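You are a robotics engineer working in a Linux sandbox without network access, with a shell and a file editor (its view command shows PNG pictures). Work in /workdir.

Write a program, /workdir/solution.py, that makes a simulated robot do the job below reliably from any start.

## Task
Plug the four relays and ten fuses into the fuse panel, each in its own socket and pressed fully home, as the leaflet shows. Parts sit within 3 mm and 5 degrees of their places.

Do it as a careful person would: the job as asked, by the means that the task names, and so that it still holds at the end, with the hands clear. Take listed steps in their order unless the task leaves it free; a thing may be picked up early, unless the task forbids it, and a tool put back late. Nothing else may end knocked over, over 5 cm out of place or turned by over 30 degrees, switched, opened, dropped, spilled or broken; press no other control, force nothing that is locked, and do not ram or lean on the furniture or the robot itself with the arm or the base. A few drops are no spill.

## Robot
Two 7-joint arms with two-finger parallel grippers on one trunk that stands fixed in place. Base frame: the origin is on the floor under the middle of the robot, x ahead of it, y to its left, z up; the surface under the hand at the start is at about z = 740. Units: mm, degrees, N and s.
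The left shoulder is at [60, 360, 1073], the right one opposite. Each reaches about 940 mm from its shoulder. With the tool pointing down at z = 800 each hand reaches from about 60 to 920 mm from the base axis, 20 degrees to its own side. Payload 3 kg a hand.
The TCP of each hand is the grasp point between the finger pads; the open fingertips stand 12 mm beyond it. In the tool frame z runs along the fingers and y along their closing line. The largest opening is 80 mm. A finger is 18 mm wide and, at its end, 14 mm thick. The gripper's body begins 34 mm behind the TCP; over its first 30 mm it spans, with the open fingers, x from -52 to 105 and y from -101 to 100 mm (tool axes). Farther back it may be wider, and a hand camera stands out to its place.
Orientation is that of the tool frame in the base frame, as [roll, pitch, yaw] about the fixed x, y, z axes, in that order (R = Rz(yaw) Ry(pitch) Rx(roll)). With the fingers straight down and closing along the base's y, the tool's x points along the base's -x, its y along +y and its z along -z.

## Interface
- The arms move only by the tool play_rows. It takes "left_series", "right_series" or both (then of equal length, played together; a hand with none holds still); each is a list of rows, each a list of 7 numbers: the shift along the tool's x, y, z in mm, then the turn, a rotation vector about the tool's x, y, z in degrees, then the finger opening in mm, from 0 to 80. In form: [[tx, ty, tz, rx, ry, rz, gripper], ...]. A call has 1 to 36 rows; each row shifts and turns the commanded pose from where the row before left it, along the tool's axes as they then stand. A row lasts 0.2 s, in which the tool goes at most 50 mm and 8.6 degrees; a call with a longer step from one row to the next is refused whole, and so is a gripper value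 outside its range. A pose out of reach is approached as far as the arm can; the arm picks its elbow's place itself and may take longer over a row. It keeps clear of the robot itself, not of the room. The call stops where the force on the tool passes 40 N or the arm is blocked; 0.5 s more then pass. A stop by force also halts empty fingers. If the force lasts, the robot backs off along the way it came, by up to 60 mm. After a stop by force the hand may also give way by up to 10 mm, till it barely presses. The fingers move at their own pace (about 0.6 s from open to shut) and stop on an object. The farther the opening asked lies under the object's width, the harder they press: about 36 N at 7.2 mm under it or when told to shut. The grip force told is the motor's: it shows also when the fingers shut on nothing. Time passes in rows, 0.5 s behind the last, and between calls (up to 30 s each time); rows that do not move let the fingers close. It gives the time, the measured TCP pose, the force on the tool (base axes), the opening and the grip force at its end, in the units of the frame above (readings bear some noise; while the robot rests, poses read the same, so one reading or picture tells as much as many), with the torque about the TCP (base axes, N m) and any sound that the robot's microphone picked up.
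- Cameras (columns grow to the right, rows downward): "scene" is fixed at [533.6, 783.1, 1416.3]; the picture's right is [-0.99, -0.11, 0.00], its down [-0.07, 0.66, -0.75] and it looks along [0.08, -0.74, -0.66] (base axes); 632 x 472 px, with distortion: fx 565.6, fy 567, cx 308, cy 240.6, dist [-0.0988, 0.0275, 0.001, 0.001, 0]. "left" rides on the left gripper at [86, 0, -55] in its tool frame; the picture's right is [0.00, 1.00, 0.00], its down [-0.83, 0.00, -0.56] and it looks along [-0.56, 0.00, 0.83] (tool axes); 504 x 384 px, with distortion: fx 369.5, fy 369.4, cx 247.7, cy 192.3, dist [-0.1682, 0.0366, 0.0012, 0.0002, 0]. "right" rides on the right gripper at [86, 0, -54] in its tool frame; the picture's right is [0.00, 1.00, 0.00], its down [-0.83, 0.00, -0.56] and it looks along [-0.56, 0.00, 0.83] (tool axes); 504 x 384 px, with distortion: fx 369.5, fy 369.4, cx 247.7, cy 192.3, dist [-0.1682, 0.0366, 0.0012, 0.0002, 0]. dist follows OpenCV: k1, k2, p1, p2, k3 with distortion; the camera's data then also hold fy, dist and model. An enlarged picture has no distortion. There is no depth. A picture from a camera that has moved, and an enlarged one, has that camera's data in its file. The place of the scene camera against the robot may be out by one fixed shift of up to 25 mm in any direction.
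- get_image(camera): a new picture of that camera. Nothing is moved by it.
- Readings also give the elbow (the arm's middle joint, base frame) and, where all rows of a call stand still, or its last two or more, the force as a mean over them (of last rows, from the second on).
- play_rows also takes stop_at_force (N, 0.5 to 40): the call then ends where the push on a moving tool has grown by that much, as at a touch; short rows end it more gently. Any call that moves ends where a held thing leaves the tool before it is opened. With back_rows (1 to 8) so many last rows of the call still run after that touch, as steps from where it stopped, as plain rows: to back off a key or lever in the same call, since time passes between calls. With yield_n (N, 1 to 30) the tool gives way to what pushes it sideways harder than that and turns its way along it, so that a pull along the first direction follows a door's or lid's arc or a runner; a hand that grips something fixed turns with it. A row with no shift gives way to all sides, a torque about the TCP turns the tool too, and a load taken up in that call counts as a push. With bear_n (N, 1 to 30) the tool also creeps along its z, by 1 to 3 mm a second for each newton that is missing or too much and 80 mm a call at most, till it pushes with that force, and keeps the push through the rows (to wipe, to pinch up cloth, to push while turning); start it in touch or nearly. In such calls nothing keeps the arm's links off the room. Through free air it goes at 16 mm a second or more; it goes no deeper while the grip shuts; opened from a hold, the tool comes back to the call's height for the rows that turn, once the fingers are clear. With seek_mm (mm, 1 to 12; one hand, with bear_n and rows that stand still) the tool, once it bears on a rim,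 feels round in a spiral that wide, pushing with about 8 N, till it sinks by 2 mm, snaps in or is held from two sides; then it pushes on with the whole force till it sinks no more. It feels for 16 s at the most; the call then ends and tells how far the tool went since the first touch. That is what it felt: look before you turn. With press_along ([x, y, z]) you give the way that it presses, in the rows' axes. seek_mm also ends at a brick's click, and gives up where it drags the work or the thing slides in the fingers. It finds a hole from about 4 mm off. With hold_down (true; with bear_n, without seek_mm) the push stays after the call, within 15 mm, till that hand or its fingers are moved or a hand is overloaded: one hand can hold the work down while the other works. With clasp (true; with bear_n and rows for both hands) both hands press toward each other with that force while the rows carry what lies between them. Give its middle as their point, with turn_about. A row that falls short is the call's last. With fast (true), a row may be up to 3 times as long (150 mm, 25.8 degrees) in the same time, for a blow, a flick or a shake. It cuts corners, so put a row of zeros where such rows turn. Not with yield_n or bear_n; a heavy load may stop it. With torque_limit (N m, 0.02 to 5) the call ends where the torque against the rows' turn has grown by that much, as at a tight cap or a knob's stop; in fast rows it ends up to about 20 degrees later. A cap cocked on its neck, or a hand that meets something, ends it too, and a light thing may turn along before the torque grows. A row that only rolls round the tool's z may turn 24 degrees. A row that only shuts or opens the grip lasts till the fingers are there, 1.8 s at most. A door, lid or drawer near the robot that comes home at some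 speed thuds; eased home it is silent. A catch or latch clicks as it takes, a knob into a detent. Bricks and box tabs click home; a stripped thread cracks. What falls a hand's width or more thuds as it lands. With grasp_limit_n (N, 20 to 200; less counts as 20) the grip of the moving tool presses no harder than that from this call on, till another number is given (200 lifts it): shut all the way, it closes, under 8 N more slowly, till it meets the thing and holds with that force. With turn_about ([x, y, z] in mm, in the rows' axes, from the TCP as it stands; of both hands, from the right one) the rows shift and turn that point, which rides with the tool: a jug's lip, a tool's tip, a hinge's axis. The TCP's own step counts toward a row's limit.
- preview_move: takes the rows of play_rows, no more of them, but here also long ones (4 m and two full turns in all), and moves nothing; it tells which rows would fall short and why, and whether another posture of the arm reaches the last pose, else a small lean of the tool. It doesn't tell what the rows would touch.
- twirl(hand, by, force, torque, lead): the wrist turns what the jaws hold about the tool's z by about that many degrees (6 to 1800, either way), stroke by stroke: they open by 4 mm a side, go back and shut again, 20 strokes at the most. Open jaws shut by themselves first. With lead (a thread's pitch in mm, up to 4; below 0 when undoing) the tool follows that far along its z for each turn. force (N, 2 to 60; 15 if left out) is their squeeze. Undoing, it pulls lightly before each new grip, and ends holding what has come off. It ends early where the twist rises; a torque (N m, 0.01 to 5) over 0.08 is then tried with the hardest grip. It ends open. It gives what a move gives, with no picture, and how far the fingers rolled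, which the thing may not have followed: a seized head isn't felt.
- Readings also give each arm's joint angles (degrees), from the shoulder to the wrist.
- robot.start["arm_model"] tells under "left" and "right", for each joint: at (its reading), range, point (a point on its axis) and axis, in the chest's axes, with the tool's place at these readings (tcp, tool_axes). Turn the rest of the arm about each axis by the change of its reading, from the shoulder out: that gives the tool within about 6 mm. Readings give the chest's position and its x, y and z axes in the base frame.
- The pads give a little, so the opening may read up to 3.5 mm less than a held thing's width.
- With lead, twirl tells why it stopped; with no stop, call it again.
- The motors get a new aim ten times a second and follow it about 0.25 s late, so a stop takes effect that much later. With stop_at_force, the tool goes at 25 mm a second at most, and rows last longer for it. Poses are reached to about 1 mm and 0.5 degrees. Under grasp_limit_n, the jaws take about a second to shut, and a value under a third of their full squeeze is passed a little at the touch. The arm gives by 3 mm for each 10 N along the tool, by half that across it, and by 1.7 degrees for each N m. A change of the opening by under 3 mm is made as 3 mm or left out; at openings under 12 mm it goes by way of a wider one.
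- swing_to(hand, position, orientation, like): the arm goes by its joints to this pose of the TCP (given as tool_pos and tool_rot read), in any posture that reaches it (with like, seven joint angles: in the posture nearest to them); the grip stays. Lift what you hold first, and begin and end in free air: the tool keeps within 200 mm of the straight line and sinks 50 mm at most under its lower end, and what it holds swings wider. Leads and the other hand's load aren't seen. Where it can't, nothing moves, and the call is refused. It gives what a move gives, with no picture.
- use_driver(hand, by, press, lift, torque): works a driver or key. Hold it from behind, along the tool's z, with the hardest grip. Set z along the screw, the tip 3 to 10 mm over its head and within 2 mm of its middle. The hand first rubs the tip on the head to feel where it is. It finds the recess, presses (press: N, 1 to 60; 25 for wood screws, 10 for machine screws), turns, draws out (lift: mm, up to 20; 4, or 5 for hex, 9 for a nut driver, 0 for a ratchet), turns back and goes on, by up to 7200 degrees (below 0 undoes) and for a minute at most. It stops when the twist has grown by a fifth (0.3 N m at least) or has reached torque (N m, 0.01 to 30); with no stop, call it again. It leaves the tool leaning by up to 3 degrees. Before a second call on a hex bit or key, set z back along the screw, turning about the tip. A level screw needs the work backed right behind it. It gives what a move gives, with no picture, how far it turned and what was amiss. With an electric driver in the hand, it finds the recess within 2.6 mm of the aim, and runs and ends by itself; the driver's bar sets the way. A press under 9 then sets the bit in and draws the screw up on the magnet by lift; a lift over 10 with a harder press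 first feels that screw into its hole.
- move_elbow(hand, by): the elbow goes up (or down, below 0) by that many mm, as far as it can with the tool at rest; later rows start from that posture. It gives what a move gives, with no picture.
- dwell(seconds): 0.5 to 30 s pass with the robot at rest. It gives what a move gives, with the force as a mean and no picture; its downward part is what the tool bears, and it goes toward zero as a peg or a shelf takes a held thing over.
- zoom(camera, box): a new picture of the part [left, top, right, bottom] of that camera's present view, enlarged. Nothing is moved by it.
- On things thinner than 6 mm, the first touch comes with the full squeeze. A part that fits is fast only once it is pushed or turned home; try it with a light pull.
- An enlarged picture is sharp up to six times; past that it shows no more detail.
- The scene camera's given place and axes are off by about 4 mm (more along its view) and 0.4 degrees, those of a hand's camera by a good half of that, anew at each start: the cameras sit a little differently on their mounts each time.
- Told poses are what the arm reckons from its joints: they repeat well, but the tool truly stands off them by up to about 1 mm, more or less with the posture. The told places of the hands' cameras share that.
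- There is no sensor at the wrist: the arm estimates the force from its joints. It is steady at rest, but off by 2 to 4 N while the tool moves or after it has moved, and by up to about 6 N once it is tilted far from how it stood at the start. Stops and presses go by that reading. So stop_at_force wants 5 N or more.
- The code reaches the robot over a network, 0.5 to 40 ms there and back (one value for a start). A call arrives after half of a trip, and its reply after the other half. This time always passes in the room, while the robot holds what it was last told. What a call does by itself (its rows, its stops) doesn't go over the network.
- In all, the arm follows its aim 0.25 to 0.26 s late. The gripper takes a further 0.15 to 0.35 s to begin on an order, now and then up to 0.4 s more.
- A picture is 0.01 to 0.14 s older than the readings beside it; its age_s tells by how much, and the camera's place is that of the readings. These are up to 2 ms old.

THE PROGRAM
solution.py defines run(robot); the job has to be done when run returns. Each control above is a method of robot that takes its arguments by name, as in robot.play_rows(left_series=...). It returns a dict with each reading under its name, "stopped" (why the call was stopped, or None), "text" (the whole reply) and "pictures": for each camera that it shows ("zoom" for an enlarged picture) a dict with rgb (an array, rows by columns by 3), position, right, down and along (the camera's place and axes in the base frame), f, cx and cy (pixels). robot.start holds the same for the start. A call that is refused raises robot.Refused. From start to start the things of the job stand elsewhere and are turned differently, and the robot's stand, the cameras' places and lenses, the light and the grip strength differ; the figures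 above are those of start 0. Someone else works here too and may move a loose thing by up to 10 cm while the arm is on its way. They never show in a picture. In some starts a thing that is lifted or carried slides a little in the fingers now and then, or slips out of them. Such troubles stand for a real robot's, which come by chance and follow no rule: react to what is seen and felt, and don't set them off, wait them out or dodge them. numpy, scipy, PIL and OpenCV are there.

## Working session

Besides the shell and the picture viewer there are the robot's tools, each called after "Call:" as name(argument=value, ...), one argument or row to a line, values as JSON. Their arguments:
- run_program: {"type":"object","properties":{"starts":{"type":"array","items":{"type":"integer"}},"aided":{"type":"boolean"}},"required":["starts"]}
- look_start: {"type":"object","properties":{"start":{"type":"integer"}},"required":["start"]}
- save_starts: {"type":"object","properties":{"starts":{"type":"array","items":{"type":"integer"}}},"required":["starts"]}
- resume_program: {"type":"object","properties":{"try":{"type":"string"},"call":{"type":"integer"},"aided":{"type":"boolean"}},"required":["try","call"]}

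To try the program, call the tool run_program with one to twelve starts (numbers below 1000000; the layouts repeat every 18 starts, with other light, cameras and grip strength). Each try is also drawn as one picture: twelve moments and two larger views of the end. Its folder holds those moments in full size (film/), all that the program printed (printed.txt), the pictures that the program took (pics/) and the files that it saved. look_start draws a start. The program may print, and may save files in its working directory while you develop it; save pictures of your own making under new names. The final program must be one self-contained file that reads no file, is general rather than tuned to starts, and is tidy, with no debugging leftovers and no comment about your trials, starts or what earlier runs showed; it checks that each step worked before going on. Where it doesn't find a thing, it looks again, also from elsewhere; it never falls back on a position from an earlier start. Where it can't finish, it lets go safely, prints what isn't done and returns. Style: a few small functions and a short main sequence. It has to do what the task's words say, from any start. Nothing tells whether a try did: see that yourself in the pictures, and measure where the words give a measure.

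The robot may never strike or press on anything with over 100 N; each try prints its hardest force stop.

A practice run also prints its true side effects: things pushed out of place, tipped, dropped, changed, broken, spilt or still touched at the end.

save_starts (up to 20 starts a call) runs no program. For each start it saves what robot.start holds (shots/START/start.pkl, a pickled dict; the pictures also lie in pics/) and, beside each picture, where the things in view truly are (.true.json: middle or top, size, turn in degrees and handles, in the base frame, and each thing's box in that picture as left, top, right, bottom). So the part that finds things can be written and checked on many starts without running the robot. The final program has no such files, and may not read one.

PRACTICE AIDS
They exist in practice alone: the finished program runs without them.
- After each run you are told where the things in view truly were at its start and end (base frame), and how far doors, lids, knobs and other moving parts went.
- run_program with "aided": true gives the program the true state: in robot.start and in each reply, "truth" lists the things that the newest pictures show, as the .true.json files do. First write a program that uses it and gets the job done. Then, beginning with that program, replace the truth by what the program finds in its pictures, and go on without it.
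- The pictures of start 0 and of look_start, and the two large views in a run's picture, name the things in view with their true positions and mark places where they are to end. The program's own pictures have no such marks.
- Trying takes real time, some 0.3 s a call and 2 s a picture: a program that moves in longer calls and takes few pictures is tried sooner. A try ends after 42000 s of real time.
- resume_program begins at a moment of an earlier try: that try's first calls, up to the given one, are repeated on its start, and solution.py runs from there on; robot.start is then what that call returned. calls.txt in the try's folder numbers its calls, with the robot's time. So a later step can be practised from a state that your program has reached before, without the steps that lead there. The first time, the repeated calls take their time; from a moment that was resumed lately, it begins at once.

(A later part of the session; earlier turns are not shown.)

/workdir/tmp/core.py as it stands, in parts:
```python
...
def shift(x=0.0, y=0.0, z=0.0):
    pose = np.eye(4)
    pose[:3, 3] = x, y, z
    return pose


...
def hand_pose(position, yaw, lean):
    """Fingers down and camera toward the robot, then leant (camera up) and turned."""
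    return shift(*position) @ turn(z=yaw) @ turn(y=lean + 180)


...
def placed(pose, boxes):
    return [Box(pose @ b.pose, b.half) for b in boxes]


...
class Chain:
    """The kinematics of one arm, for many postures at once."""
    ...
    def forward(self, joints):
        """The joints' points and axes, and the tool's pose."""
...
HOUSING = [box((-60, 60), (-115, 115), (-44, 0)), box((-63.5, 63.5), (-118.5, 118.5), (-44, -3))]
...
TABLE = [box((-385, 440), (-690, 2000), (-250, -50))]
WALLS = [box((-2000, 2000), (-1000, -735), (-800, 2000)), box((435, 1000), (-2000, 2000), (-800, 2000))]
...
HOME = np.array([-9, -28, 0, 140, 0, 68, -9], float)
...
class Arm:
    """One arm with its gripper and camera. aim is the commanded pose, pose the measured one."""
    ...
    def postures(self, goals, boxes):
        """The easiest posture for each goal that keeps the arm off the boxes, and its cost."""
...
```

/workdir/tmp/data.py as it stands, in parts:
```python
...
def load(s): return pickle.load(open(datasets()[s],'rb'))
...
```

```bash
cd /workdir; cat src/c_see.py src/d_locate.py
```

```text
# ---------------------------------------------------------------- pictures and model fitting

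# Colours as log(red / green) and log(green / blue); greys as log brightness against the table's wood.
HUES = {"wood": (0.12, 0.19), "green": (-0.78, 0.62), "yellow": (0.15, 1.25), "blue": (-0.65, -0.54),
        "orange": (0.59, 1.05), "red": (1.2, 0.14), "brown": (0.43, 0.42), "purple": (0.46, -0.69)}
GREYS = {"black": (-3, -0.15), "grey": (-0.65, 0.45), "metal": (-0.55, 3), "white": (-0.3, 3)}


class View:
    """An undistorted picture of a hand's camera, with the poses of camera and tool."""

    def __init__(self, picture, arm):
        self.rgb, self.f = picture["rgb"], picture["f"]
        self.centre = np.array([picture["cx"], picture["cy"]]) - 0.5
        self.told = camera_pose(picture)
        self.pose = self.told @ arm.mount
        self.tool = self.told @ inv(arm.lens)
        self.fingers = placed(self.tool, finger_boxes(arm.width))
        self.tone = np.log(cv2.GaussianBlur(self.rgb.astype(np.float32), (0, 0), 0.8) + 25)
        logs = np.log(cv2.GaussianBlur(self.rgb.astype(np.float32), (0, 0), 0.7) + 12)
        self.chroma, self.light, self.cast = -np.diff(logs, axis=2), logs.mean(2), arm.cast

    @property
    def eye(self):
        return self.pose[:3, 3]

    def nudged(self, pixels):
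        other = copy.copy(self)
        other.centre = self.centre + pixels
        return other

    def project(self, points):
        local = (points - self.eye) @ self.pose[:3, :3]
        return self.centre + self.f * local[..., :2] / np.maximum(local[..., 2:], 1)

    def on_level(self, pixels, z):
        """Where the pixels' rays meet a level plane."""
        rays = ((pixels - self.centre) / self.f) @ self.pose[:3, :2].T + self.pose[:3, 2]
        return self.eye + rays * ((z - self.eye[2]) / np.minimum(rays[..., 2:], -1e-3))

    def scale(self, point):
        """Pixels for a millimetre at that point."""
        return self.f / max((point - self.eye) @ self.pose[:3, 2], 1)

    def inside(self, pixels, margin=3):
        return ((pixels > margin) & (pixels < np.array(self.rgb.shape[1::-1]) - 1 - margin)).all(-1)

    def sees(self, points, blockers):
        return self.inside(self.project(points)) & ~hidden(points, self.eye, blockers + self.fingers)

    def normals(self, points, ways):
        along = unit(self.project(points + 0.1 * ways) - self.project(points))
        return along[:, ::-1] * [-1, 1]


def likeness(view, colour):
    """For each pixel, from 0 to 1, how much it looks like that colour."""
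    chroma = view.chroma - view.cast.astype(np.float32)
    if colour in HUES:
        hue = np.float32(HUES[colour])
        depth = np.clip(chroma @ hue / (hue @ hue), *((0.9, 1.1) if colour == "wood" else (0.75, 1.6)))[..., None]
        return np.exp(-(norm(chroma - depth * hue, axis=2) / (0.07 + 0.16 * norm(hue) * depth[..., 0])) ** 4)
    wood = likeness(view, "wood") > 0.5
    light = view.light - (np.median(view.light[wood]) if wood.mean() > 0.05 else 5.2)
    plain = np.clip(2.2 - 13 * (chroma @ unit(np.float32(HUES["wood"]))), 0, 1) * (norm(chroma, axis=2) < 0.3)
    low, high = GREYS[colour]
    return plain * np.clip(np.minimum(light - low, high - light) / 0.2 + 0.5, 0, 1)


def camera_pose(picture):
    pose = shift(*picture["position"])
    pose[:3, :3] = Rotation.from_matrix(np.c_[picture["right"], picture["down"], picture["along"]]).as_matrix()
    return pose


def sample(image, pixels):
    pixels = np.ascontiguousarray(pixels, np.float32)
    return cv2.remap(image, pixels, None, cv2.INTER_LINEAR, borderMode=cv2.BORDER_REPLICATE)


Match = namedtuple("Match", "view points normals pixels weights")


def match_lines(view, points, normals, reach, ridge):
    """Search across model lines for the picture's bright lines (ridge) or edges."""
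    pixels, count = view.project(points), int(max(reach, 2) * 2) + 5
    steps = np.arange(-count, count + 1) * 0.5
    profile = sample(view.tone, pixels[:, None] + steps[:, None] * normals[:, None])
    if ridge:
        line = gaussian_filter1d(profile.mean(2), max(1.0, 0.5 * view.scale(points.mean(0))), axis=1)
        strength = line - np.percentile(line, 20, axis=1, keepdims=True)
    else:
        profile = np.exp(profile)
        strength = 4 * norm(gaussian_filter1d(profile / profile.mean(1, keepdims=True), 1.0, axis=1, order=1), axis=2)
    peaks = (strength[:, 1:-1] >= strength[:, :-2]) & (strength[:, 1:-1] > strength[:, 2:])
    appeal = peaks * np.sqrt(np.abs(strength[:, 1:-1])) * np.exp(-0.7 * (steps[1:-1] / max(reach, 2)) ** 2)
    rows, best = np.arange(len(points)), appeal.argmax(1) + 1
    before, top, after = (strength[rows, best + k] for k in (-1, 0, 1))
    found = steps[best] + np.clip(0.25 * (after - before) / (2 * top - before - after + 1e-6), -0.25, 0.25)
    weights = np.clip((top - 0.04) / 0.12, 0, 1) * peaks.any(1)
    return Match(view, points, normals, pixels + found[:, None] * normals, weights)


def misses(match):
    """How many pixels each matched model point lies off its line in the picture."""
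    return ((match.pixels - match.view.project(match.points)) * match.normals).sum(1)


def best_step(matches, pivot, slack, gone, tolerance):
    """The twist about the pivot, and each view's nudge, that fit the matches best; slack bounds gone plus step."""
    rows, errors, weights = [], [], []
    for k, m in enumerate(matches):
        if m:
            pull = np.stack([((m.view.project(m.points + 0.01 * e) - m.view.project(m.points)) * m.normals).sum(1)
                             for e in np.eye(3)], 1) / 0.01
            nudge = np.kron(np.eye(len(matches))[k], m.normals * m.view.scale(pivot))
            grain = max(tolerance * m.view.scale(pivot), 0.4)
            rows.append(np.hstack([pull, np.radians(np.cross(m.points - pivot, pull)), nudge]) / grain)
            errors.append(misses(m) / grain)
            weights.append(m.weights)
    rows, errors, weights = np.vstack(rows), np.concatenate(errors), np.concatenate(weights)
    step, stiffness = np.zeros(len(slack)), 1 / np.square(slack)
    for _ in range(5):
        weighted = rows.T * weights / (1 + (errors - rows @ step) ** 2)
        step = np.linalg.solve(weighted @ rows + np.diag(stiffness), weighted @ errors - stiffness * gone)
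    return step


def fit(matcher, views, guess, pivot, reaches, slack):
    """Draw a pose to the views' lines over ever shorter reaches (mm). Several views may disagree a little."""
    slack = np.r_[slack, np.full(2 * len(views), 0.7 if len(views) > 1 else 1e-3)]
    pose, gone = guess, np.zeros(len(slack))
    for reach in reaches + reaches[-1:]:
        here = apply(pose, pivot)
        matches = [matcher(view.nudged(by * view.scale(here)), pose, reach) for view, by in zip(views, gone[6:].reshape(-1, 2))]
        if not any(matches):
            break
        step = best_step(matches, here, slack, gone, reach / 4)
        pose, gone = shift(*here) @ twist(step) @ shift(*-here) @ pose, gone + step
    return pose, [m for m in matches if m]


def agreement(matches, tolerance):
    """The share of the visible model points that have a line of the picture within so many mm."""
    hits = [m.weights * (np.abs(misses(m)) < max(1, tolerance * m.view.scale(m.points.mean(0)))) for m in matches]
    return np.concatenate(hits).mean() if hits else 0.0


def outline(shape, pose, view, blockers):
    """A part's visible edge points, their normals in the picture, and which are on its contour."""
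    points = apply(pose, shape.edges[:, :3])
    one, two = shape.edges[:, 3:6] @ pose[:3, :3].T, shape.edges[:, 6:9] @ pose[:3, :3].T
    rays, ways = view.eye - points, np.cross(one, two)
    faces = ((one * rays).sum(1) > 0).astype(int) + ((two * rays).sum(1) > 0)
    out = unit(np.cross(ways, rays))
    out *= np.sign((out * (one + two)).sum(1))[:, None]
    points = points + shape.edges[:, 9:] * np.where(faces[:, None] == 1, out, unit(one + two))
    keep = (faces == 1) | (faces == 2) & ~shape.metal
    keep[keep] = view.sees(points[keep], blockers)
    keep[keep] = ~hidden((points + (0.15 + shape.edges[:, 9:] / 2) * unit(one + two))[keep], view.eye, placed(pose, shape.boxes))
    normals = view.normals(points[keep], ways[keep])
    normals *= np.sign(((view.project(points + out) - view.project(points))[keep] * normals).sum(1) + 1e-9)[:, None]
    return points[keep], normals, (faces == 1)[keep], shape.metal[keep]


def fit_part(shape, views, guess, blockers, slack, reaches=(3, 3, 2, 2, 1.5, 1, 0.7, 0.5)):
    """A part's pose by its contour, and the share of the contour that the views confirm."""
    def matcher(view, pose, reach):
        points, normals, contour, _ = outline(shape, pose, view, blockers)
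        if contour.sum() >= 6:
            return match_lines(view, points[contour], normals[contour], reach * view.scale(pose[:3, 3]), False)

    pose, matches = fit(matcher, views, guess, shape.middle, reaches, slack)
    return pose, agreement(matches, 0.4)


def fit_panel(view, guess, blockers, slack=(3, 3, 3, 0.3, 0.3, 1), reaches=(2, 2, 1.5, 1, 0.8)):
    """The panel's pose by its print, and how many of the print's points the view confirms."""
    def matcher(view, pose, reach):
        points = apply(pose, PRINT)
        seen = view.sees(points + 0.5 * UP, blockers)
        if seen.sum() >= 12:
            normals = view.normals(points[seen], PRINT_WAYS[seen] @ pose[:3, :3].T)
            return match_lines(view, points[seen], normals, reach * view.scale(points[seen].mean(0)), True)

    pose, matches = fit(matcher, [view], guess, apply(inv(guess), view.on_level(view.centre, guess[2, 3])), reaches, slack)
    return pose, agreement(matches, 0.5), sum(len(m.points) for m in matches)


def level_grid(centre, reach, step):
    """A square of points on the centre's level, indexed by x and y."""
    steps = np.arange(-reach, reach + step / 2, step)
    return centre + np.stack(np.meshgrid(steps, steps, [0.0], indexing="ij"), -1)[:, :, 0]


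def best_places(image, grid, pattern, yaws, count):
    """The poses at which a pattern fits best on an image of the grid, with their scores."""
    size, places = len(pattern), []
    image = np.pad(image.astype(np.float32), size // 2)
    for yaw in yaws:
        turned = cv2.warpAffine(pattern.astype(np.float32), cv2.getRotationMatrix2D((size // 2,) * 2, yaw, 1), (size, size))
        score = cv2.matchTemplate(image, turned, cv2.TM_CCORR) / pattern[pattern > 0].sum()
        peaks = np.argwhere((score == cv2.dilate(score, np.ones((7, 7)))) & (score >= 0.6 * score.max()))
        places += [(score[i, j], shift(*grid[i, j]) @ turn(z=yaw)) for i, j in peaks[:200]]
    return sorted(places, key=lambda place: -place[0])[:count]


def find_panel(view, z):
    """The panel's pose by its print, and how well that fits."""
    grid = level_grid(view.on_level(view.centre, z), 260, 1)
    grey = cv2.GaussianBlur(view.tone.mean(2), (0, 0), 0.3 * view.scale(grid[260, 260]))
    flat = sample(grey, view.project(grid))
    lines = np.minimum(cv2.morphologyEx(flat, cv2.MORPH_TOPHAT, np.ones((4, 4))), 0.15) * view.inside(view.project(grid))
    pattern = np.zeros((241, 241))
    pattern[tuple(np.round(PRINT[:, :2] + 120).astype(int).T)] = 1
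    pattern = cv2.GaussianBlur(pattern, (0, 0), 1.3) - cv2.GaussianBlur(pattern, (0, 0), 3)
    tries = []
    for _, guess in best_places(lines, grid, pattern, np.arange(-30, 31, 2.0), 8):
        pose, share, count = fit_panel(view, guess, [], (9, 9, 9, 0.3, 0.3, 5), (3, 3, 2, 2, 1.5, 1))
        tries.append((pose, share * min(1, count / (0.7 * len(PRINT)))))
    return max(tries, key=lambda found: found[1])


def calibrate(views, panel):
    """The camera's true seat on its mount and the panel's pose, from views of a panel of known height."""
    fits = [(view, *find_panel(view, panel[2, 3])) for view in views]
    seen = [(view.told, inv(view.pose) @ pose) for view, pose, quality in fits if quality > 0.6]
    if len(seen) < 2:
        raise Trouble("the panel's print is not clear")

    def residuals(guess):
        mount, pose = twist(guess[:6]), panel @ twist(guess[6:])
        errors = [untwist(inv(pose) @ told @ mount @ local) / [0.5, 0.5, 0.5, 0.2, 0.2, 0.1] for told, local in seen]
        return np.concatenate(errors + [guess / [3, 3, 4, 0.25, 0.25, 0.25, 20, 20, 0.2, 0.05, 0.05, 5]])

    best = least_squares(residuals, np.zeros(12)).x
    return twist(best[:6]), panel @ twist(best[6:])



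# ---------------------------------------------------------------- a part's pose from close pictures

class Clues:
    """Small maps of a view: edge strength in eight directions, then likeness to the part's colour and to metal."""

    PAD = 40

    def __init__(self, view, part, near, blockers, fineness):
        self.view, self.shape, self.blockers = view, part.shape, blockers
        self.zoom = min(1.0, fineness / view.scale(near))
        down, right = np.gradient(self.shrunk(view.tone), axis=(0, 1))
        total = np.sqrt((down ** 2 + right ** 2).sum(2)) + 1e-6
        maps = []
        for angle in np.arange(8) * np.pi / 8:
            across = norm(right * np.cos(angle) + down * np.sin(angle), axis=2)
            maps.append(cv2.GaussianBlur(np.tanh(across / 0.06) * (across / total) ** 6, (0, 0), 0.6))
        maps += [self.shrunk(likeness(view, colour)) for colour in (part.colour, "metal")]
        self.maps = np.pad(np.float32(maps), [(0, 0), (self.PAD,) * 2, (self.PAD,) * 2])

    def shrunk(self, image):
        return cv2.resize(image, None, fx=self.zoom, fy=self.zoom, interpolation=cv2.INTER_AREA)

    def scores(self, pose, offsets):
        """How well the maps bear out the part at this pose, moved by each of the offsets."""
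        points, normals, contour, metal = outline(self.shape, pose, self.view, self.blockers)
        middle = apply(pose, self.shape.middle)
        pixels, outward = self.view.project(points), normals * self.view.scale(middle)
        rim, pins = contour & ~metal, contour & metal
        ways = np.round(np.arctan2(normals[:, 1], normals[:, 0]) / (np.pi / 8)).astype(int) % 8
        probes = [(rim, 0, ways, 1.0), (pins, 0, ways, 0.7), (~contour, 0, ways, 0.3), (rim, -1.2, 8, 0.6), (rim, 1.2, 8, -0.5),
                  (pins, -0.4, 9, 0.3), (pins, 1.0, 9, -0.3)]
        spots = np.vstack([(pixels + out * outward)[which] for which, out, _, _ in probes])
        layers = np.concatenate([np.broadcast_to(layer, len(pixels))[which] for which, _, layer, _ in probes])
        weights = np.concatenate([np.full(which.sum(), weight, np.float32) for which, _, _, weight in probes])
        moves = np.round((self.view.project(middle + offsets) - self.view.project(middle)) * self.zoom).astype(int)
        moves, back = np.unique(np.clip(moves, 9 - self.PAD, self.PAD - 9) @ [1, self.maps.shape[2]], return_inverse=True)
        x, y = (np.round((spots + 0.5) * self.zoom - 0.5).astype(int) + self.PAD).T
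        cells = np.ravel_multi_index((layers, y, x), self.maps.shape, mode="clip")
        found = weights @ self.maps.take(cells[:, None] + moves, mode="clip") - 0.4 * weights[layers < 8].sum()
        return found[back] / self.shape.rim


def lying(shape):
    """The poses in which a part rests on the level z = 0 with its middle over the origin."""
    sides = [turn(y=90) @ turn(z=roll) for roll in (90, 0, 270, 180)[:4 // len(shape.turns)]]
    turned = [rest @ shift(*-shape.middle) for rest in sides + [turn(x=180), np.eye(4)]]
    return [shift(z=-lowest(shape, rest)) @ rest for rest in turned]


def lowest(shape, pose):
    return min((b.pose[2, 3] - np.abs(b.pose[2, :3]) @ b.half) for b in placed(pose, shape.boxes))


def locate(part, views, foot, blockers):
    """The pose of a part that lies about the point foot, and how well the views bear it out."""
    shape = part.shape
    coarse = [Clues(view, part, foot, blockers, 1.2) for view in views]
    offsets = np.array(list(itertools.product(range(-10, 11), range(-10, 11), (0, 3, 6))))
    guesses = []
    for rest, yaw in itertools.product(lying(shape), range(0, 360, 9)):
        pose = shift(*foot) @ turn(z=yaw) @ rest
        scores = sum(clues.scores(pose, offsets) for clues in coarse) - 0.002 * offsets[:, 2]
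        guesses.append((scores.max(), shift(*offsets[scores.argmax()]) @ pose))
    guesses.sort(key=lambda guess: -guess[0])
    fine = [Clues(view, part, foot, blockers, 2.5) for view in views]
    play = level_grid(np.zeros(3), 1.2, 0.4).reshape(-1, 3)

    def refined(guess, tilt):
        pose, share = fit_part(shape, views, guess, blockers, (3, 3, 1.5, tilt, tilt, 6))
        leaning = np.abs(pose[2, :3]).max() < 0.999
        return np.mean([clues.scores(pose, play).max() for clues in fine]) - 0.06 * leaning, share, pose

    best = max((refined(guess, tilt) for _, guess in guesses[:6] for tilt in (0.02, 5)), key=lambda found: found[0])
    about = shift(*shape.middle)
    flipped = [refined(best[2] @ about @ turn(*flip) @ inv(about), tilt) for flip in [(0, 0, 0)] + shape.flips for tilt in (0.02, 5)]
    score, share, pose = max([best] + flipped, key=lambda found: found[0])
    return pose, score, share
```

```bash
cd /workdir; cat src/f_arm.py src/x_collect.py; cat tmp/data.py; cat dev.py
```

```text
# ---------------------------------------------------------------- the arms

def ball_grid(xs, ys, zs, radius):
    return np.array([(*p, radius) for p in itertools.product(xs, ys, zs)], float)


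# Balls (x, y, z, radius) that fill the gripper's body, its block, its camera and the wrist.
HAND = np.vstack([ball_grid((-9, 9), np.linspace(-91, 91, 11), (-45, -60, -85), 11),
                  ball_grid((-46, -34), (-12, 0, 12), (-51, -63, -75), 7),
                  ball_grid((89,), (-6, 6), (-65,), 18), ball_grid((45, 65), (0,), (-85,), 14),
                  ball_grid((0,), (0,), (-135, -170), 46), ball_grid((0,), (-75, 75), (-120,), 28)])
FINGER = np.vstack([ball_grid((-7, -2.4, 2.4, 7), (2, 7, 12.4), (9, 4, -3), 2), ball_grid((-5, 0, 5), (2, 7, 12.4), (10,), 2),
                    ball_grid((-5, 5), (13,), (-11,), 5), ball_grid((-5, 5), (20,), (-20, -30), 6.5)])
SEEDS = np.array([[a, 25, -a / 3, 110, b, 60, c] for a, b in ((10, 0), (60, 20), (50, -125), (10, 120))
                  for c in (-160, -50, 70)], float)
HOME = np.array([-9, -28, 0, 140, 0, 68, -9], float)


def finger_balls(opening):
    one = FINGER + [0, opening / 2, 0, 0]
    return np.vstack([one, one * [1, -1, 1, 1]])


def room(tools, balls, boxes):
    """For each tool pose, the least distance of the balls that ride with it from the boxes."""
    points = balls[:, :3] @ tools[:, :3, :3].transpose(0, 2, 1) + tools[:, None, :3, 3]
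    return (gap(points, boxes) - balls[:, 3]).min(1)


class Arm:
    """One arm with its gripper and camera. aim is the commanded pose, pose the measured one."""

    def __init__(self, robot, hand):
        self.robot, self.hand, self.chain = robot, hand, Chain(robot.start, hand)
        self.side = 1 if hand == "left" else -1
        self.read(robot.start)
        self.aim, self.opening, self.holding = self.pose, 80.0, False
        self.optics = robot.start["pictures"][hand]
        self.lens, self.mount, self.cast = inv(self.pose) @ camera_pose(self.optics), np.eye(4), np.zeros(2)

    def read(self, reply):
        self.pose = shift(*reply[self.hand + "_tool_pos"])
        self.pose[:3, :3] = Rotation.from_euler("xyz", reply[self.hand + "_tool_rot"], degrees=True).as_matrix()
        self.joints = np.array(reply[self.hand + "_joint angles"])
        self.force = np.array(reply[self.hand + "_contact_force"])
        self.width, self.stopped = reply[self.hand + "_grip_width"], reply["stopped"]
        self.reply = reply

    def rows(self, start, goal, step):
        change = untwist(inv(start) @ goal)
        count = max(1, int(np.ceil(max(norm(change[:3]) / step, norm(change[3:]) / min(8, step)))))
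        return [[*(turn(*change[3:] * k / count)[:3, :3].T @ change[:3] / count), *change[3:] / count, self.opening]
                for k in range(count)]

    def line(self, *goals, step=30.0, **options):
        """Straight moves through the goals; False where a force stopped them."""
        rows = sum((self.rows(a, b, step) for a, b in zip((self.aim,) + goals, goals)), [])
        way = unit(goals[-1][:3, 3] - ((self.aim,) + goals)[-2][:3, 3])
        self.aim = goals[-1]
        for first in range(0, len(rows), 36):
            series = np.array(rows[first:first + 36]).tolist()
            self.read(self.robot.play_rows(**{self.hand + "_series": series}, **options))
            if self.stopped:
                self.aim = shift(*way * ((self.pose[:3, 3] - self.aim[:3, 3]) @ way)) @ self.aim
                break
        off = untwist(inv(self.aim) @ self.pose)
        if norm(off[:3]) > 2.5 + 0.4 * norm(self.force) or norm(off[3:]) > 4:
            self.aim = self.pose
        return not self.stopped

    def grip(self, opening):
        self.opening = float(np.clip(opening, 0, 80))
        self.line(self.aim)

    def touch(self, goal, force=5.0):
        """Feel toward the goal; True where something was met."""
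        return not self.line(goal, step=3.0, stop_at_force=force)

    def room(self, joints, boxes):
        """For each posture, the least distance of the arm's links and the gripper's body from the boxes."""
        points, _, tools = self.chain.forward(joints)
        links = np.stack([points[:, 3] + t * (points[:, 4] - points[:, 3]) for t in (0, 0.35, 0.7, 1)]
                         + [points[:, 6] - 110 * tools[:, :3, 2]], 1)
        arm = (gap(links, boxes) - [85, 70, 75, 90, 62]).min(1)
        return np.minimum(arm, room(tools, HAND, boxes))

    def postures(self, goals, boxes):
        """The easiest posture for each goal that keeps the arm off the boxes, and its cost."""
        seeds = np.vstack([SEEDS, self.joints])
        joints, cost = self.chain.solve(np.repeat(goals, len(seeds), 0), np.tile(seeds, (len(goals), 1)))
        fine = np.isfinite(cost)
        if fine.any():
            cost[fine] += np.where(self.room(joints[fine], boxes) > 2, 0, np.inf)
        cost = (cost + np.abs(joints - self.joints).max(1) / 300).reshape(len(goals), -1)
        best = cost.argmin(1)
        return joints.reshape(len(goals), -1, 7)[np.arange(len(goals)), best], cost.min(1)

    def clear(self, start, end, boxes):
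        """Whether the joints can go straight from one posture to the other."""
        joints = np.linspace(start, end, 8 + int(np.abs(end - start).max() / 3))
        tips = np.vstack([finger_balls(self.opening)[::3], [0, 0, 15, 22 * self.holding]])
        free = np.minimum(self.room(joints, boxes), room(self.chain.forward(joints)[2], tips, boxes))
        return free.min() > min(25, 0.8 * free[0], 0.8 * free[-1])

    def route(self, joints, boxes):
        """The postures by way of which the arm gets to this one, rising where it has to."""
        ends = np.array([self.joints, joints])
        ways = [[]]
        for rise in (50, 120, 220):
            raised, cost = self.chain.solve(shift(-rise / 2, 0, rise) @ self.chain.forward(ends)[2], ends)
            raised = list(raised[np.isfinite(cost)])
            ways += [[one] for one in raised] + [raised]
        for way in ways + [[HOME], raised[:1] + [HOME] + raised[1:]]:
            path = [self.joints, *way, joints]
            if all(self.clear(a, b, boxes) for a, b in zip(path, path[1:])):
                return path[1:]
        raise Trouble("no free way for the arm")

    def swing(self, joints, goal=None):
        """One move by the joints, in halves where the tool would stray far from a straight line."""
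        tools = self.chain.forward(np.linspace(self.joints, joints, 9))[2]
        stray = tools[:, :3, 3] - np.linspace(tools[0, :3, 3], tools[-1, :3, 3], 9)
        if norm(stray, axis=1).max() > 140 or tools[:, 2, 3].min() < tools[[0, -1], 2, 3].min() - 30:
            self.swing((self.joints + joints) / 2)
            return self.swing(joints, goal)
        goal = tools[-1] if goal is None else goal
        angles = Rotation.from_matrix(goal[:3, :3]).as_euler("xyz", degrees=True)
        self.read(self.robot.swing_to(hand=self.hand, position=goal[:3, 3].tolist(), orientation=angles.tolist(),
                                      like=joints.tolist()))
        self.aim = self.pose if self.stopped else goal
        if self.stopped:
            raise Trouble("the arm was stopped on its way")

    def travel(self, joints, boxes, goal=None):
        *way, last = self.route(joints, boxes)
        for posture in way:
            self.swing(posture)
        self.swing(last, goal)

    def go(self, goals, boxes, dislike=0.0):
        """Travel to the easiest of the goals and give its number."""
        joints, cost = self.postures(np.array(goals), boxes)
        best = np.argmin(cost + dislike)
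        if not np.isfinite((cost + dislike)[best]):
            raise Trouble("out of reach")
        self.travel(joints[best], boxes, goals[best])
        return best

    def view_from_above(self, point, distance, boxes, yaws=(0, -45, 45, -90, 90, -135, 135, 180)):
        """Take the camera to where it looks down on the point past the boxes."""
        choices = list(itertools.product(yaws, (30, 18, 6, -6)))
        goals = np.array([self.eye_on(point, distance, yaw, lean) for yaw, lean in choices])
        around = point + [(x, y, 0) for x in (-14, 0, 14) for y in (-14, 0, 14)]
        covered = np.array([hidden(around, (goal @ self.lens)[:3, 3], boxes).mean() for goal in goals])
        dislike = 6 * covered + (30 - np.array(choices)[:, 1]) / 30
        dislike[room(goals, finger_balls(self.opening), boxes) < 15] = np.inf
        self.go(goals, boxes, dislike)

    def eye_on(self, point, distance, yaw, lean):
        """The tool pose that has the point in the middle of the picture."""
        tool = hand_pose((0, 0, 0), yaw, lean)
        return shift(*(point - apply(tool @ self.lens, [0, 0, distance]))) @ tool

    def look(self, point=None, span=None):
        """A picture: the whole view, or a span of so many mm round a point."""
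        size = np.array(self.optics["rgb"].shape[1::-1], float)
        middle, half = size / 2, size / 2
        if point is not None:
            local = apply(inv(self.pose @ self.lens @ self.mount), point)
            flat = local[:2] / max(local[2], 1)
            bend = 1 + self.optics["dist"][0] * flat @ flat + self.optics["dist"][1] * (flat @ flat) ** 2
            half = half * np.clip(self.optics["f"] * span / max(local[2], 1) / size[1], 1 / 6, 1)
            middle = np.clip(self.optics["f"] * flat * bend + [self.optics["cx"], self.optics["cy"]], half, size - half)
        frame = np.round(np.r_[middle - half, middle + half]).astype(int).tolist()
        return View(self.robot.zoom(camera=self.hand, box=frame)["pictures"]["zoom"], self)

import pickle, time
def run(robot):
    np.set_printoptions(precision=2,suppress=True,linewidth=200)
    truth={t['name']:t for t in robot.start['truth']} if 'truth' in robot.start else {}
    arms=[Arm(robot,'left'),Arm(robot,'right')]
    data={'survey':[],'close':[],'cal':[],'fingers':[]}
    z=robot.zoom; last={}
    def zoom(**k):
        r=z(**k); last.clear()
        for t in r.get('truth',[]): truth[t['name']]=t; last[t['name']]=t
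        return r
    robot.zoom=zoom
    def keep(v):
        d=dict(v.__dict__); d.pop('tone'); d['fingers']=[tuple(b) for b in d['fingers']]; d['truth']=dict(last); return d
    arms[1].swing(HOME)
    a=arms[0]
    a.go([a.eye_on(np.array([660,60,790.]),350,0,12)],[])
    v=a.look(); panel,sc=find_panel(v,790); print('panel',untwist(panel),sc)
    data['first']=keep(v)
    panel=shift(*panel[:3,3])@turn(z=untwist(panel)[5])
    boxes=placed(panel,HOUSING+TABLE+CABLE+WALLS)+placed(panel@shift(170,0,-50),[Box(LEAFLET[0].pose,np.array([4.,400,150]))])
    for a in arms:
        a.go([hand_pose(apply(panel,[-30,a.side*30,12+14]),0,0)],boxes)
        a.grip(20)
        t=a.touch(shift(z=-28)@a.aim); print('touch',t,a.pose[:3,3],a.force)
        panel[2,3]=a.pose[2,3]-12
        a.opening=80.
        a.line(shift(z=50)@a.pose)
        views=[]
        for yaw,lean in ((0,25),(-60,10),(50,0)):
            p=apply(panel,[0,a.side*30,0])
            a.go([a.eye_on(p,230,yaw*a.side*f,lean-l) for f in (1,.6) for l in (0,15)],boxes,np.arange(4)*.3); views.append(a.look(p,170))
        a.mount,panel=calibrate(views,panel); print('cal',untwist(a.mount),untwist(panel))
        data['cal'].append(([keep(v) for v in views],a.mount,panel))
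        data['panel']=panel
        for x,y,yaw,lean in ((-170,130,0,22),(-170,370,0,22),(100,370,0,15),(110,130,0,12),(90,20,-180,34)):
            p=apply(panel,[x,a.side*y,-50])
            try:
                a.go([a.eye_on(p,380 if yaw==0 else 300,yaw*a.side,lean-l) for l in (0,10,20)],boxes,np.arange(3)*.3)
                v=a.look(); data['survey'].append(keep(v))
                if (x,y)==(-170,370):
                    data['fingers'].append((a.hand,a.width,a.mount,[keep(a.look(apply(a.pose,[0,s*45,0]),45)) for s in (-1,1)]))
            except (Trouble,robot.Refused) as e: print('survey',x,y,e)
        for name,t in list(truth.items()):
            if 'holder' in name or name=='leaflet': continue
            p=np.array(t['centre']); loc=apply(inv(panel),p)
            if np.sign(loc[1]+.01)!=a.side: continue
            vs=[]
            try:
                a.view_from_above(p,210,boxes); vs.append(keep(a.look(p,90)))
                t=truth[name]; p=np.array(t['centre'])
                goals=np.array([hand_pose(p+[0,0,75],t['yaw']+k,l) for k in (0,180) for l in (0,-20,20)])
                cov=np.array([hidden(p[None],(g@a.lens)[:3,3],boxes)[0] for g in goals])
                a.go(goals,boxes,np.array([0,1,1,0,1,1])+5*cov); vs.append(keep(a.look(p,75)))
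            except (Trouble,robot.Refused) as e: print(name,loc,e)
            data['close'].append((name,truth[name],vs))
        a.travel(HOME,boxes)
    data['truth']=truth
    pickle.dump(data,open('data.pkl','wb'))
import sys; sys.path.insert(0,'/workdir')
from dev import *
import os,re
def datasets():
    out={}
    for f in sorted(glob.glob('/workdir/runs/0*/data.pkl')):
        n,s=re.findall(r'(\d+)_start(\d+)',f)[0]
        if int(n)>=9: out[int(s)]=f
    return dict(sorted(out.items()))
def load(s): return pickle.load(open(datasets()[s],'rb'))
def full(s):
    d=load(s); casts=[np.median(toview(d['survey'][k]).chroma.reshape(-1,2),0)-HUES['wood'] for k in (0,5)]
    d['sv']=[toview(v,casts[k//5]) for k,v in enumerate(d['survey'])]
    d['cl']=[(n,t,[toview(v,casts[0 if apply(inv(d['panel']),t['centre'])[1]>-.01 else 1]) for v in vs]) for n,t,vs in d['close']]
    return d
BYNAME={p.name:p for p in PARTS}
import sys,pickle,glob,importlib,time
import numpy as np, cv2
src=''.join(open(f).read() for f in sorted(glob.glob('/workdir/src/[a-w]_*.py')))
open('/workdir/tmp/core.py','w').write(src); sys.path.insert(0,'/workdir/tmp')
from core import *
np.set_printoptions(precision=2,suppress=True,linewidth=200)
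def toview(d,cast=None):
    v=View.__new__(View); v.__dict__.update(d); v.fingers=[Box(*b) for b in d['fingers']]
    v.tone=np.log(cv2.GaussianBlur(v.rgb.astype(np.float32), (0, 0), 0.8) + 25)
    logs = np.log(cv2.GaussianBlur(v.rgb.astype(np.float32), (0, 0), 0.7) + 12)
    v.chroma, v.light = -np.diff(logs, axis=2), logs.mean(2)
    v.cast=cast if cast is not None else d.get('cast',np.zeros(2)); return v
def grid(ims,nc,out='/workdir/tmp/v.png',size=(504,384)):
    ims=[cv2.resize(i,size,interpolation=cv2.INTER_AREA) for i in ims]
    while len(ims)%nc: ims.append(np.zeros_like(ims[0]))
    cv2.imwrite(out,np.vstack([np.hstack(ims[i:i+nc]) for i in range(0,len(ims),nc)])[:,:,::-1])
def label(im,t,y=16,s=.6):
    im=np.ascontiguousarray(im).copy(); cv2.putText(im,t,(3,y),0,s,(0,0,0),3); cv2.putText(im,t,(3,y),0,s,(255,255,0),1); return im
def overlay(v,shape,pose,blockers=[],im=None,col=(0,255,255)):
    im=v.rgb.copy() if im is None else im
    p,n,c,m=outline(shape,pose,v,blockers)[:4]
    for (x,y),cc in zip(v.project(p),c): cv2.circle(im,(int(x*16),int(y*16)),24 if cc else 12,col if cc else (255,0,255),-1,cv2.LINE_AA,4)
    return im
```

View /workdir/start0/pics/000_scene.png

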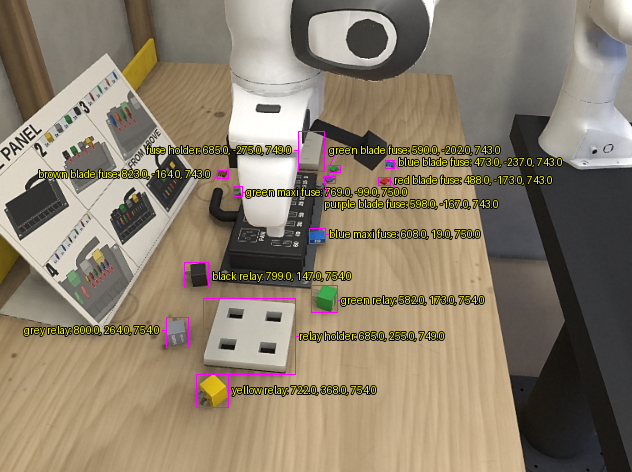

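```bash
cd /workdir; ls runs | head -50; ls tmp; python -c "
import json
t=json.load(open('shots/0/pics/000_scene.true.json')) if __import__('os').path.exists('shots/0/pics/000_scene.true.json') else None
print(t)
" | head -30; ls shots/0 shots/0/*
```

```text
002_start1
003_start0
004_start0
005_start8
006_start8
008_start10
009_start0
009_start3
010_start1
010_start2
010_start4
010_start5
010_start6
010_start7
010_start8
010_start9
011_start10
011_start11
011_start12
011_start13
011_start14
011_start15
011_start16
011_start17
011_start8
011_start9
012_start10
012_start13
012_start16
012_start17
012_start8
ba.py
ba8.pkl
core.py
data.py
ik.py
loc2.pkl
m_left0.png
m_left1.png
m_right0.png
m_right1.png
m_scene0.png
m_scene1.png
mont.py
o2.py
o3.py
ortho.py
s0.png
s1.png
s10.png
s11.png
s12.png
s13.png
s14.png
s15.png
s16.png
s17.png
s18.png
s19.png
s2.png
s3.png
s4.png
s5.png
s6.png
s7.png
s8.png
s9.png
t1.py
t2.py
t3.py
t4.py
t5.py
t6.py
t7.py
t8.py
v.png
v2.png
{'time_s': 0.0, 'things': [{'name': 'black relay', 'centre': [799.0, 147.0, 754.0], 'size': [28.0, 28.0, 36.0], 'yaw': 16.0, 'tilt': 90, 'foot_top_z': [740.0, 768.0], 'box': [184, 262, 208, 287]}, {'name': 'green relay', 'centre': [582.0, 173.0, 754.0], 'size': [28.0, 28.0, 36.0], 'yaw': -17.0, 'tilt': 90, 'foot_top_z': [740.0, 768.0], 'box': [311, 285, 337, 312]}, {'name': 'grey relay', 'centre': [800.0, 264.0, 754.0], 'size': [28.0, 28.0, 36.0], 'yaw': -69.0, 'tilt': 90, 'foot_top_z': [740.0, 768.0], 'box': [166, 317, 188, 347]}, {'name': 'yellow relay', 'centre': [722.0, 368.0, 754.0], 'size': [28.0, 28.0, 36.0], 'yaw': 51.0, 'tilt': 90, 'foot_top_z': [740.0, 768.0], 'box': [196, 374, 228, 407]}, {'name': 'blue maxi fuse', 'centre': [608.0, 19.0, 750.0], 'size': [9.0, 29.0, 34.0], 'yaw': -173.0, 'tilt': 90, 'foot_top_z':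 [746.0, 755.0], 'box': [309, 228, 325, 243]}, {'name': 'orange maxi fuse', 'centre': [802.0, -407.0, 744.0], 'size': [9.0, 29.0, 34.0], 'yaw': 120.0, 'tilt': 90, 'foot_top_z': [740.0, 749.0]}, {'name': 'green maxi fuse', 'centre': [769.0, -99.0, 750.0], 'size': [9.0, 29.0, 34.0], 'yaw': 3.0, 'tilt': 90, 'foot_top_z': [746.0, 755.0], 'box': [233, 186, 242, 196]}, {'name': 'red maxi fuse', 'centre': [760.0, -202.0, 744.0], 'size': [9.0, 29.0, 34.0], 'yaw': -86.0, 'tilt': 90, 'foot_top_z': [740.0, 749.0]}, {'name': 'yellow blade fuse', 'centre': [812.0, -257.0, 743.0], 'size': [6.0, 19.0, 19.0], 'yaw': -83.0, 'tilt': 90, 'foot_top_z': [740.0, 745.0]}, {'name': 'red blade fuse', 'centre': [488.0, -173.0, 743.0], 'size': [6.0, 19.0, 19.0], 'yaw': -33.0, 'tilt': 90, 'foot_top_z': [740.0, 745.0], 'box': [378, 177, 390, 185]}, {'name': 'green blade fuse', 'centre': [590.0, -202.0, 743.0], 'size': [6.0, 19.0, 19.0], 'yaw': 147.0, 'tilt': 90, 'foot_top_z': [740.0, 745.0], 'box': [329, 165, 340, 172]}, {'name': 'brown blade fuse', 'centre': [823.0, -164.0, 743.0], 'size': [6.0, 19.0, 19.0], 'yaw': -107.0, 'tilt': 90, 'foot_top_z': [740.0, 745.0], 'box': [217, 170, 228, 178]}, {'name': 'blue blade fuse', 'centre': [473.0, -237.0, 743.0], 'size': [6.0, 19.0, 19.0], 'yaw': -102.0, 'tilt': 90, 'foot_top_z': [740.0, 745.0], 'box': [385, 160, 394, 168]}, {'name': 'purple blade fuse', 'centre': [598.0, -167.0, 743.0], 'size': [6.0, 19.0, 19.0], 'yaw': -118.0, 'tilt': 90, 'foot_top_z': [740.0, 745.0], 'box': [324, 176, 335, 183]}, {'name': 'fuse holder', 'centre': [685.0, -275.0, 749.0], 'size': [160.0, 120.0, 18.0], 'yaw': -90.0, 'tilt': 0, 'foot_top_z': [740.0, 758.0], 'box': [298, 131, 324, 171]}, {'name': 'relay holder', 'centre': [685.0, 255.0, 749.0], 'size': [120.0, 120.0, 18.0], 'yaw':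 -90.0, 'tilt': 0, 'foot_top_z': [740.0, 758.0], 'box': [203, 298, 295, 374]}]}
shots/0/start.pkl

shots/0:
pics
start.pkl

shots/0/pics:
000_left.json
000_left.png
000_left.true.json
000_right.json
000_right.png
000_right.true.json
000_scene.json
000_scene.png
000_scene.true.json
```

```bash
cd /workdir; export OMP_NUM_THREADS=1 OPENBLAS_NUM_THREADS=1; cat tmp/t6.py; cat > tmp/t9.py <<'E'
import sys; sys.path.insert(0,'/workdir')
from dev import *
st=pickle.load(open('shots/0/start.pkl','rb'))
for h in ('left','right'):
    c=Chain(st,h); print(c.low,c.high)
    for q in (HOME,[10,-28,0,140,0,68,10],[-30,-28,0,140,0,68,-30],[30,-28,0,140,0,68,30]):
        p,a,t=c.forward(np.array([q],float)); print(h,q,p[0,[3,4,6]].round(0).tolist(),t[0,:3,3])
class R: start=st
for h in ('left','right'):
    a=Arm(R,h)
    for px,py in ((585,-50),(585,100),(685,0),(685,150),(735,-50),(735,50)):
        panel=shift(px,py,790); bx=placed(panel,HOUSING+TABLE+WALLS)
        gs=[hand_pose([px-58,py+y,801.6],180,80) for y in (-70,70)]+[hand_pose([px+x,py+y,810],90,-10) for x,y in ((34,78),(34,-78),(-24,92),(-24,-100))]+[hand_pose([px-50,py-50,803],w,0) for w in (0,180)]
        j,c=a.postures(np.array(gs),bx); print(h,px,py,c,j[0].round(0),j[4].round(0))
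E
python tmp/t9.py
```

```text
import sys; sys.path.insert(0,'/workdir/tmp')
from data import *
from multiprocessing import Pool
nv=int(sys.argv[1]); SS=[int(a) for a in sys.argv[2:]] or list(range(18))
def job(s):
    cv2.setNumThreads(1)
    d=full(s); out=[]; rng=np.random.default_rng(s)
    bl=placed(d['panel'],HOUSING+CABLE)
    for n,t,vs in d['cl']:
        if not vs: continue
        part=BYNAME[n]; foot=np.r_[np.array(t['centre'][:2])+rng.uniform(-3,3,2),740.3]
        t0=time.time(); pose,sc,ag=locate(part,vs[:nv],foot,bl); dt=time.time()-t0
        c=apply(pose,[0,0,(part.shape.height-part.shape.pin)/2]); err=c-t['centre']
        pin=-pose[:3,2]; dy=(np.degrees(np.arctan2(pin[1],pin[0]))-t['yaw']+180)%360-180; tilt=np.degrees(np.arccos(pose[2,2]))
        up=pose[2,:3]
        ims=[label(label(overlay(v,part.shape,pose,bl),f'{s} {n} {sc:.2f} {ag:.2f}'),f'{np.round(err,1)} {dy:.0f} {tilt-t["tilt"]:.0f} {np.round(up,1)}',375) for v in vs]
        out.append((s,n,err,dy,tilt-t['tilt'],up,sc,ag,dt,ims,pose))
    return out
if __name__=='__main__':
    R=sum(Pool(2).map(job,SS),[]); pickle.dump(R,open(f'/workdir/tmp/loc{nv}.pkl','wb'))
    bad=[]
    for s,n,err,dy,dt_,up,sc,ag,dt,ims,_ in R:
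        if norm(err)>3 or abs(dy)>5 and abs(abs(up).max()-1)<.01 and 0 or abs(dt_)>6 or ('relay' in n and up[1]>-.9) or ag<.7 or ('relay' not in n and abs(up[1])<.98):
            print(s,n,err,round(dy),round(dt_),up,round(sc,2),round(ag,2)); bad+=[] if (norm(err)<3 and abs(dt_)<6 and ag>.7 and ('relay' not in n or up[1]<-.9)) else ims[:2]+[ims[0]*0]*(2-len(ims))
    E=np.array([r[2] for r in R]); print(len(R),'med err',np.median(E,0),np.median(np.abs(E),0),'time',np.mean([r[8] for r in R]),'ag',np.percentile([r[7] for r in R],[1,10,50]),'sc',np.percentile([r[6] for r in R],[1,10,50]))
    if bad: grid(bad[:30],6,size=(330,251))
[-164.  -99. -164.    6. -164.  -33. -209.] [164.  99. 164. 174. 164. 179. 119.]
left [ -9. -28.   0. 140.   0.  68.  -9.] [[-15.0, 348.0, 1391.0], [367.0, 409.0, 1324.0], [454.0, 422.0, 1216.0]] [ 454.44  422.44 1116.47]
left [10, -28, 0, 140, 0, 68, 10] [[-14.0, 373.0, 1391.0], [367.0, 306.0, 1324.0], [453.0, 291.0, 1216.0]] [ 453.3   290.59 1116.47]
left [-30, -28, 0, 140, 0, 68, -30] [[-5.0, 322.0, 1391.0], [330.0, 516.0, 1324.0], [406.0, 560.0, 1216.0]] [ 405.84  559.66 1116.47]
left [30, -28, 0, 140, 0, 68, 30] [[-5.0, 398.0, 1391.0], [330.0, 204.0, 1324.0], [406.0, 160.0, 1216.0]] [ 405.87  160.24 1116.47]
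[-164.  -99. -164.    6. -164.  -33. -209.] [164.  99. 164. 174. 164. 179. 119.]
right [ -9. -28.   0. 140.   0.  68.  -9.] [[-15.0, -348.0, 1391.0], [368.0, -409.0, 1324.0], [454.0, -423.0, 1217.0]] [ 454.38 -422.63 1116.56]
right [10, -28, 0, 140, 0, 68, 10] [[-15.0, -373.0, 1391.0], [367.0, -306.0, 1324.0], [453.0, -291.0, 1217.0]] [ 453.24 -290.77 1116.56]
right [-30, -28, 0, 140, 0, 68, -30] [[-6.0, -322.0, 1391.0], [330.0, -516.0, 1324.0], [406.0, -560.0, 1217.0]] [ 405.76 -559.86 1116.56]
right [30, -28, 0, 140, 0, 68, 30] [[-6.0, -398.0, 1391.0], [330.0, -204.0, 1324.0], [406.0, -160.0, 1217.0]] [ 405.81 -160.4  1116.56]
left 585 -50 [1.72 2.07 3.22  inf 3.08  inf 0.4  0.76] [  66.   47.   -9.  108. -112.   63.  -21.] [ 69.  40. -36. 112.  22.  43. 111.]
left 585 100 [2.11 3.18 1.45 3.35 1.5  4.07 0.32 0.77] [  60.   37.  -11.  130. -126.   67.   -7.] [ 71.  37. -48. 127.  32.  36.  91.]
left 685 0 [1.95 2.53 2.59  inf 2.19  inf 0.44 0.85] [  59.   51.  -15.  102. -120.   54.  -18.] [ 54.  47. -32.  97.  20.  48. 106.]
left 685 150 [2.61 4.64 1.25 2.69 1.17 2.82 0.29 0.8 ] [  48.   41.  -12.  122. -139.   61.   -6.] [ 50.  43. -38. 110.  25.  40.  89.]
left 735 -50 [1.94 2.33  inf  inf 3.23  inf 0.82 1.19] [  57.   60.  -16.   84. -114.   49.  -27.] [ 45.  56. -24.  75.  13.  57. 112.]
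left 735 50 [2.16 3.13 2.27  inf 1.77  inf 0.46 0.9 ] [  55.   52.  -17.  100. -126.   51.  -14.] [ 45.  51. -30.  90.  18.  50. 102.]
right 585 -50 [2.66 1.93 0.48 0.51 0.46 0.6  0.33 0.84] [  54.   33.  -12.  141. -136.   71.    0.] [ 26.  37.  12. 111.   2.  28. -57.]
right 585 100 [1.9  1.67 0.69 0.48 0.57 0.47 0.34 0.76] [  62.   41.   -9.  122. -120.   65.  -12.] [ 40.  51.   9.  83.   1.  39. -45.]
right 685 0 [2.53 1.94 0.84 0.56 0.61 0.5  0.3  0.81] [  49.   41.  -12.  121. -137.   60.   -7.] [ 30.  53.   8.  79.   3.  43. -58.]
right 685 150 [1.92 1.88  inf 0.81  inf 0.55 0.53 0.95] [  60.   51.  -14.  100. -119.   54.  -20.] [ 42.  84.   6.  21.   1.  68. -48.]
right 735 -50 [3.12 2.15 1.16 0.65 0.68 0.53 0.32 0.87] [  40.   43.  -12.  117. -146.   58.   -5.] [ 26.  56.   7.  73.   5.  47. -64.]
right 735 50 [2.33 1.94  inf 0.82 1.68 0.56 0.44 0.92] [  50.   49.  -15.  106. -132.   53.  -11.] [ 34.  75.   5.  37.   4.  62. -56.]
```

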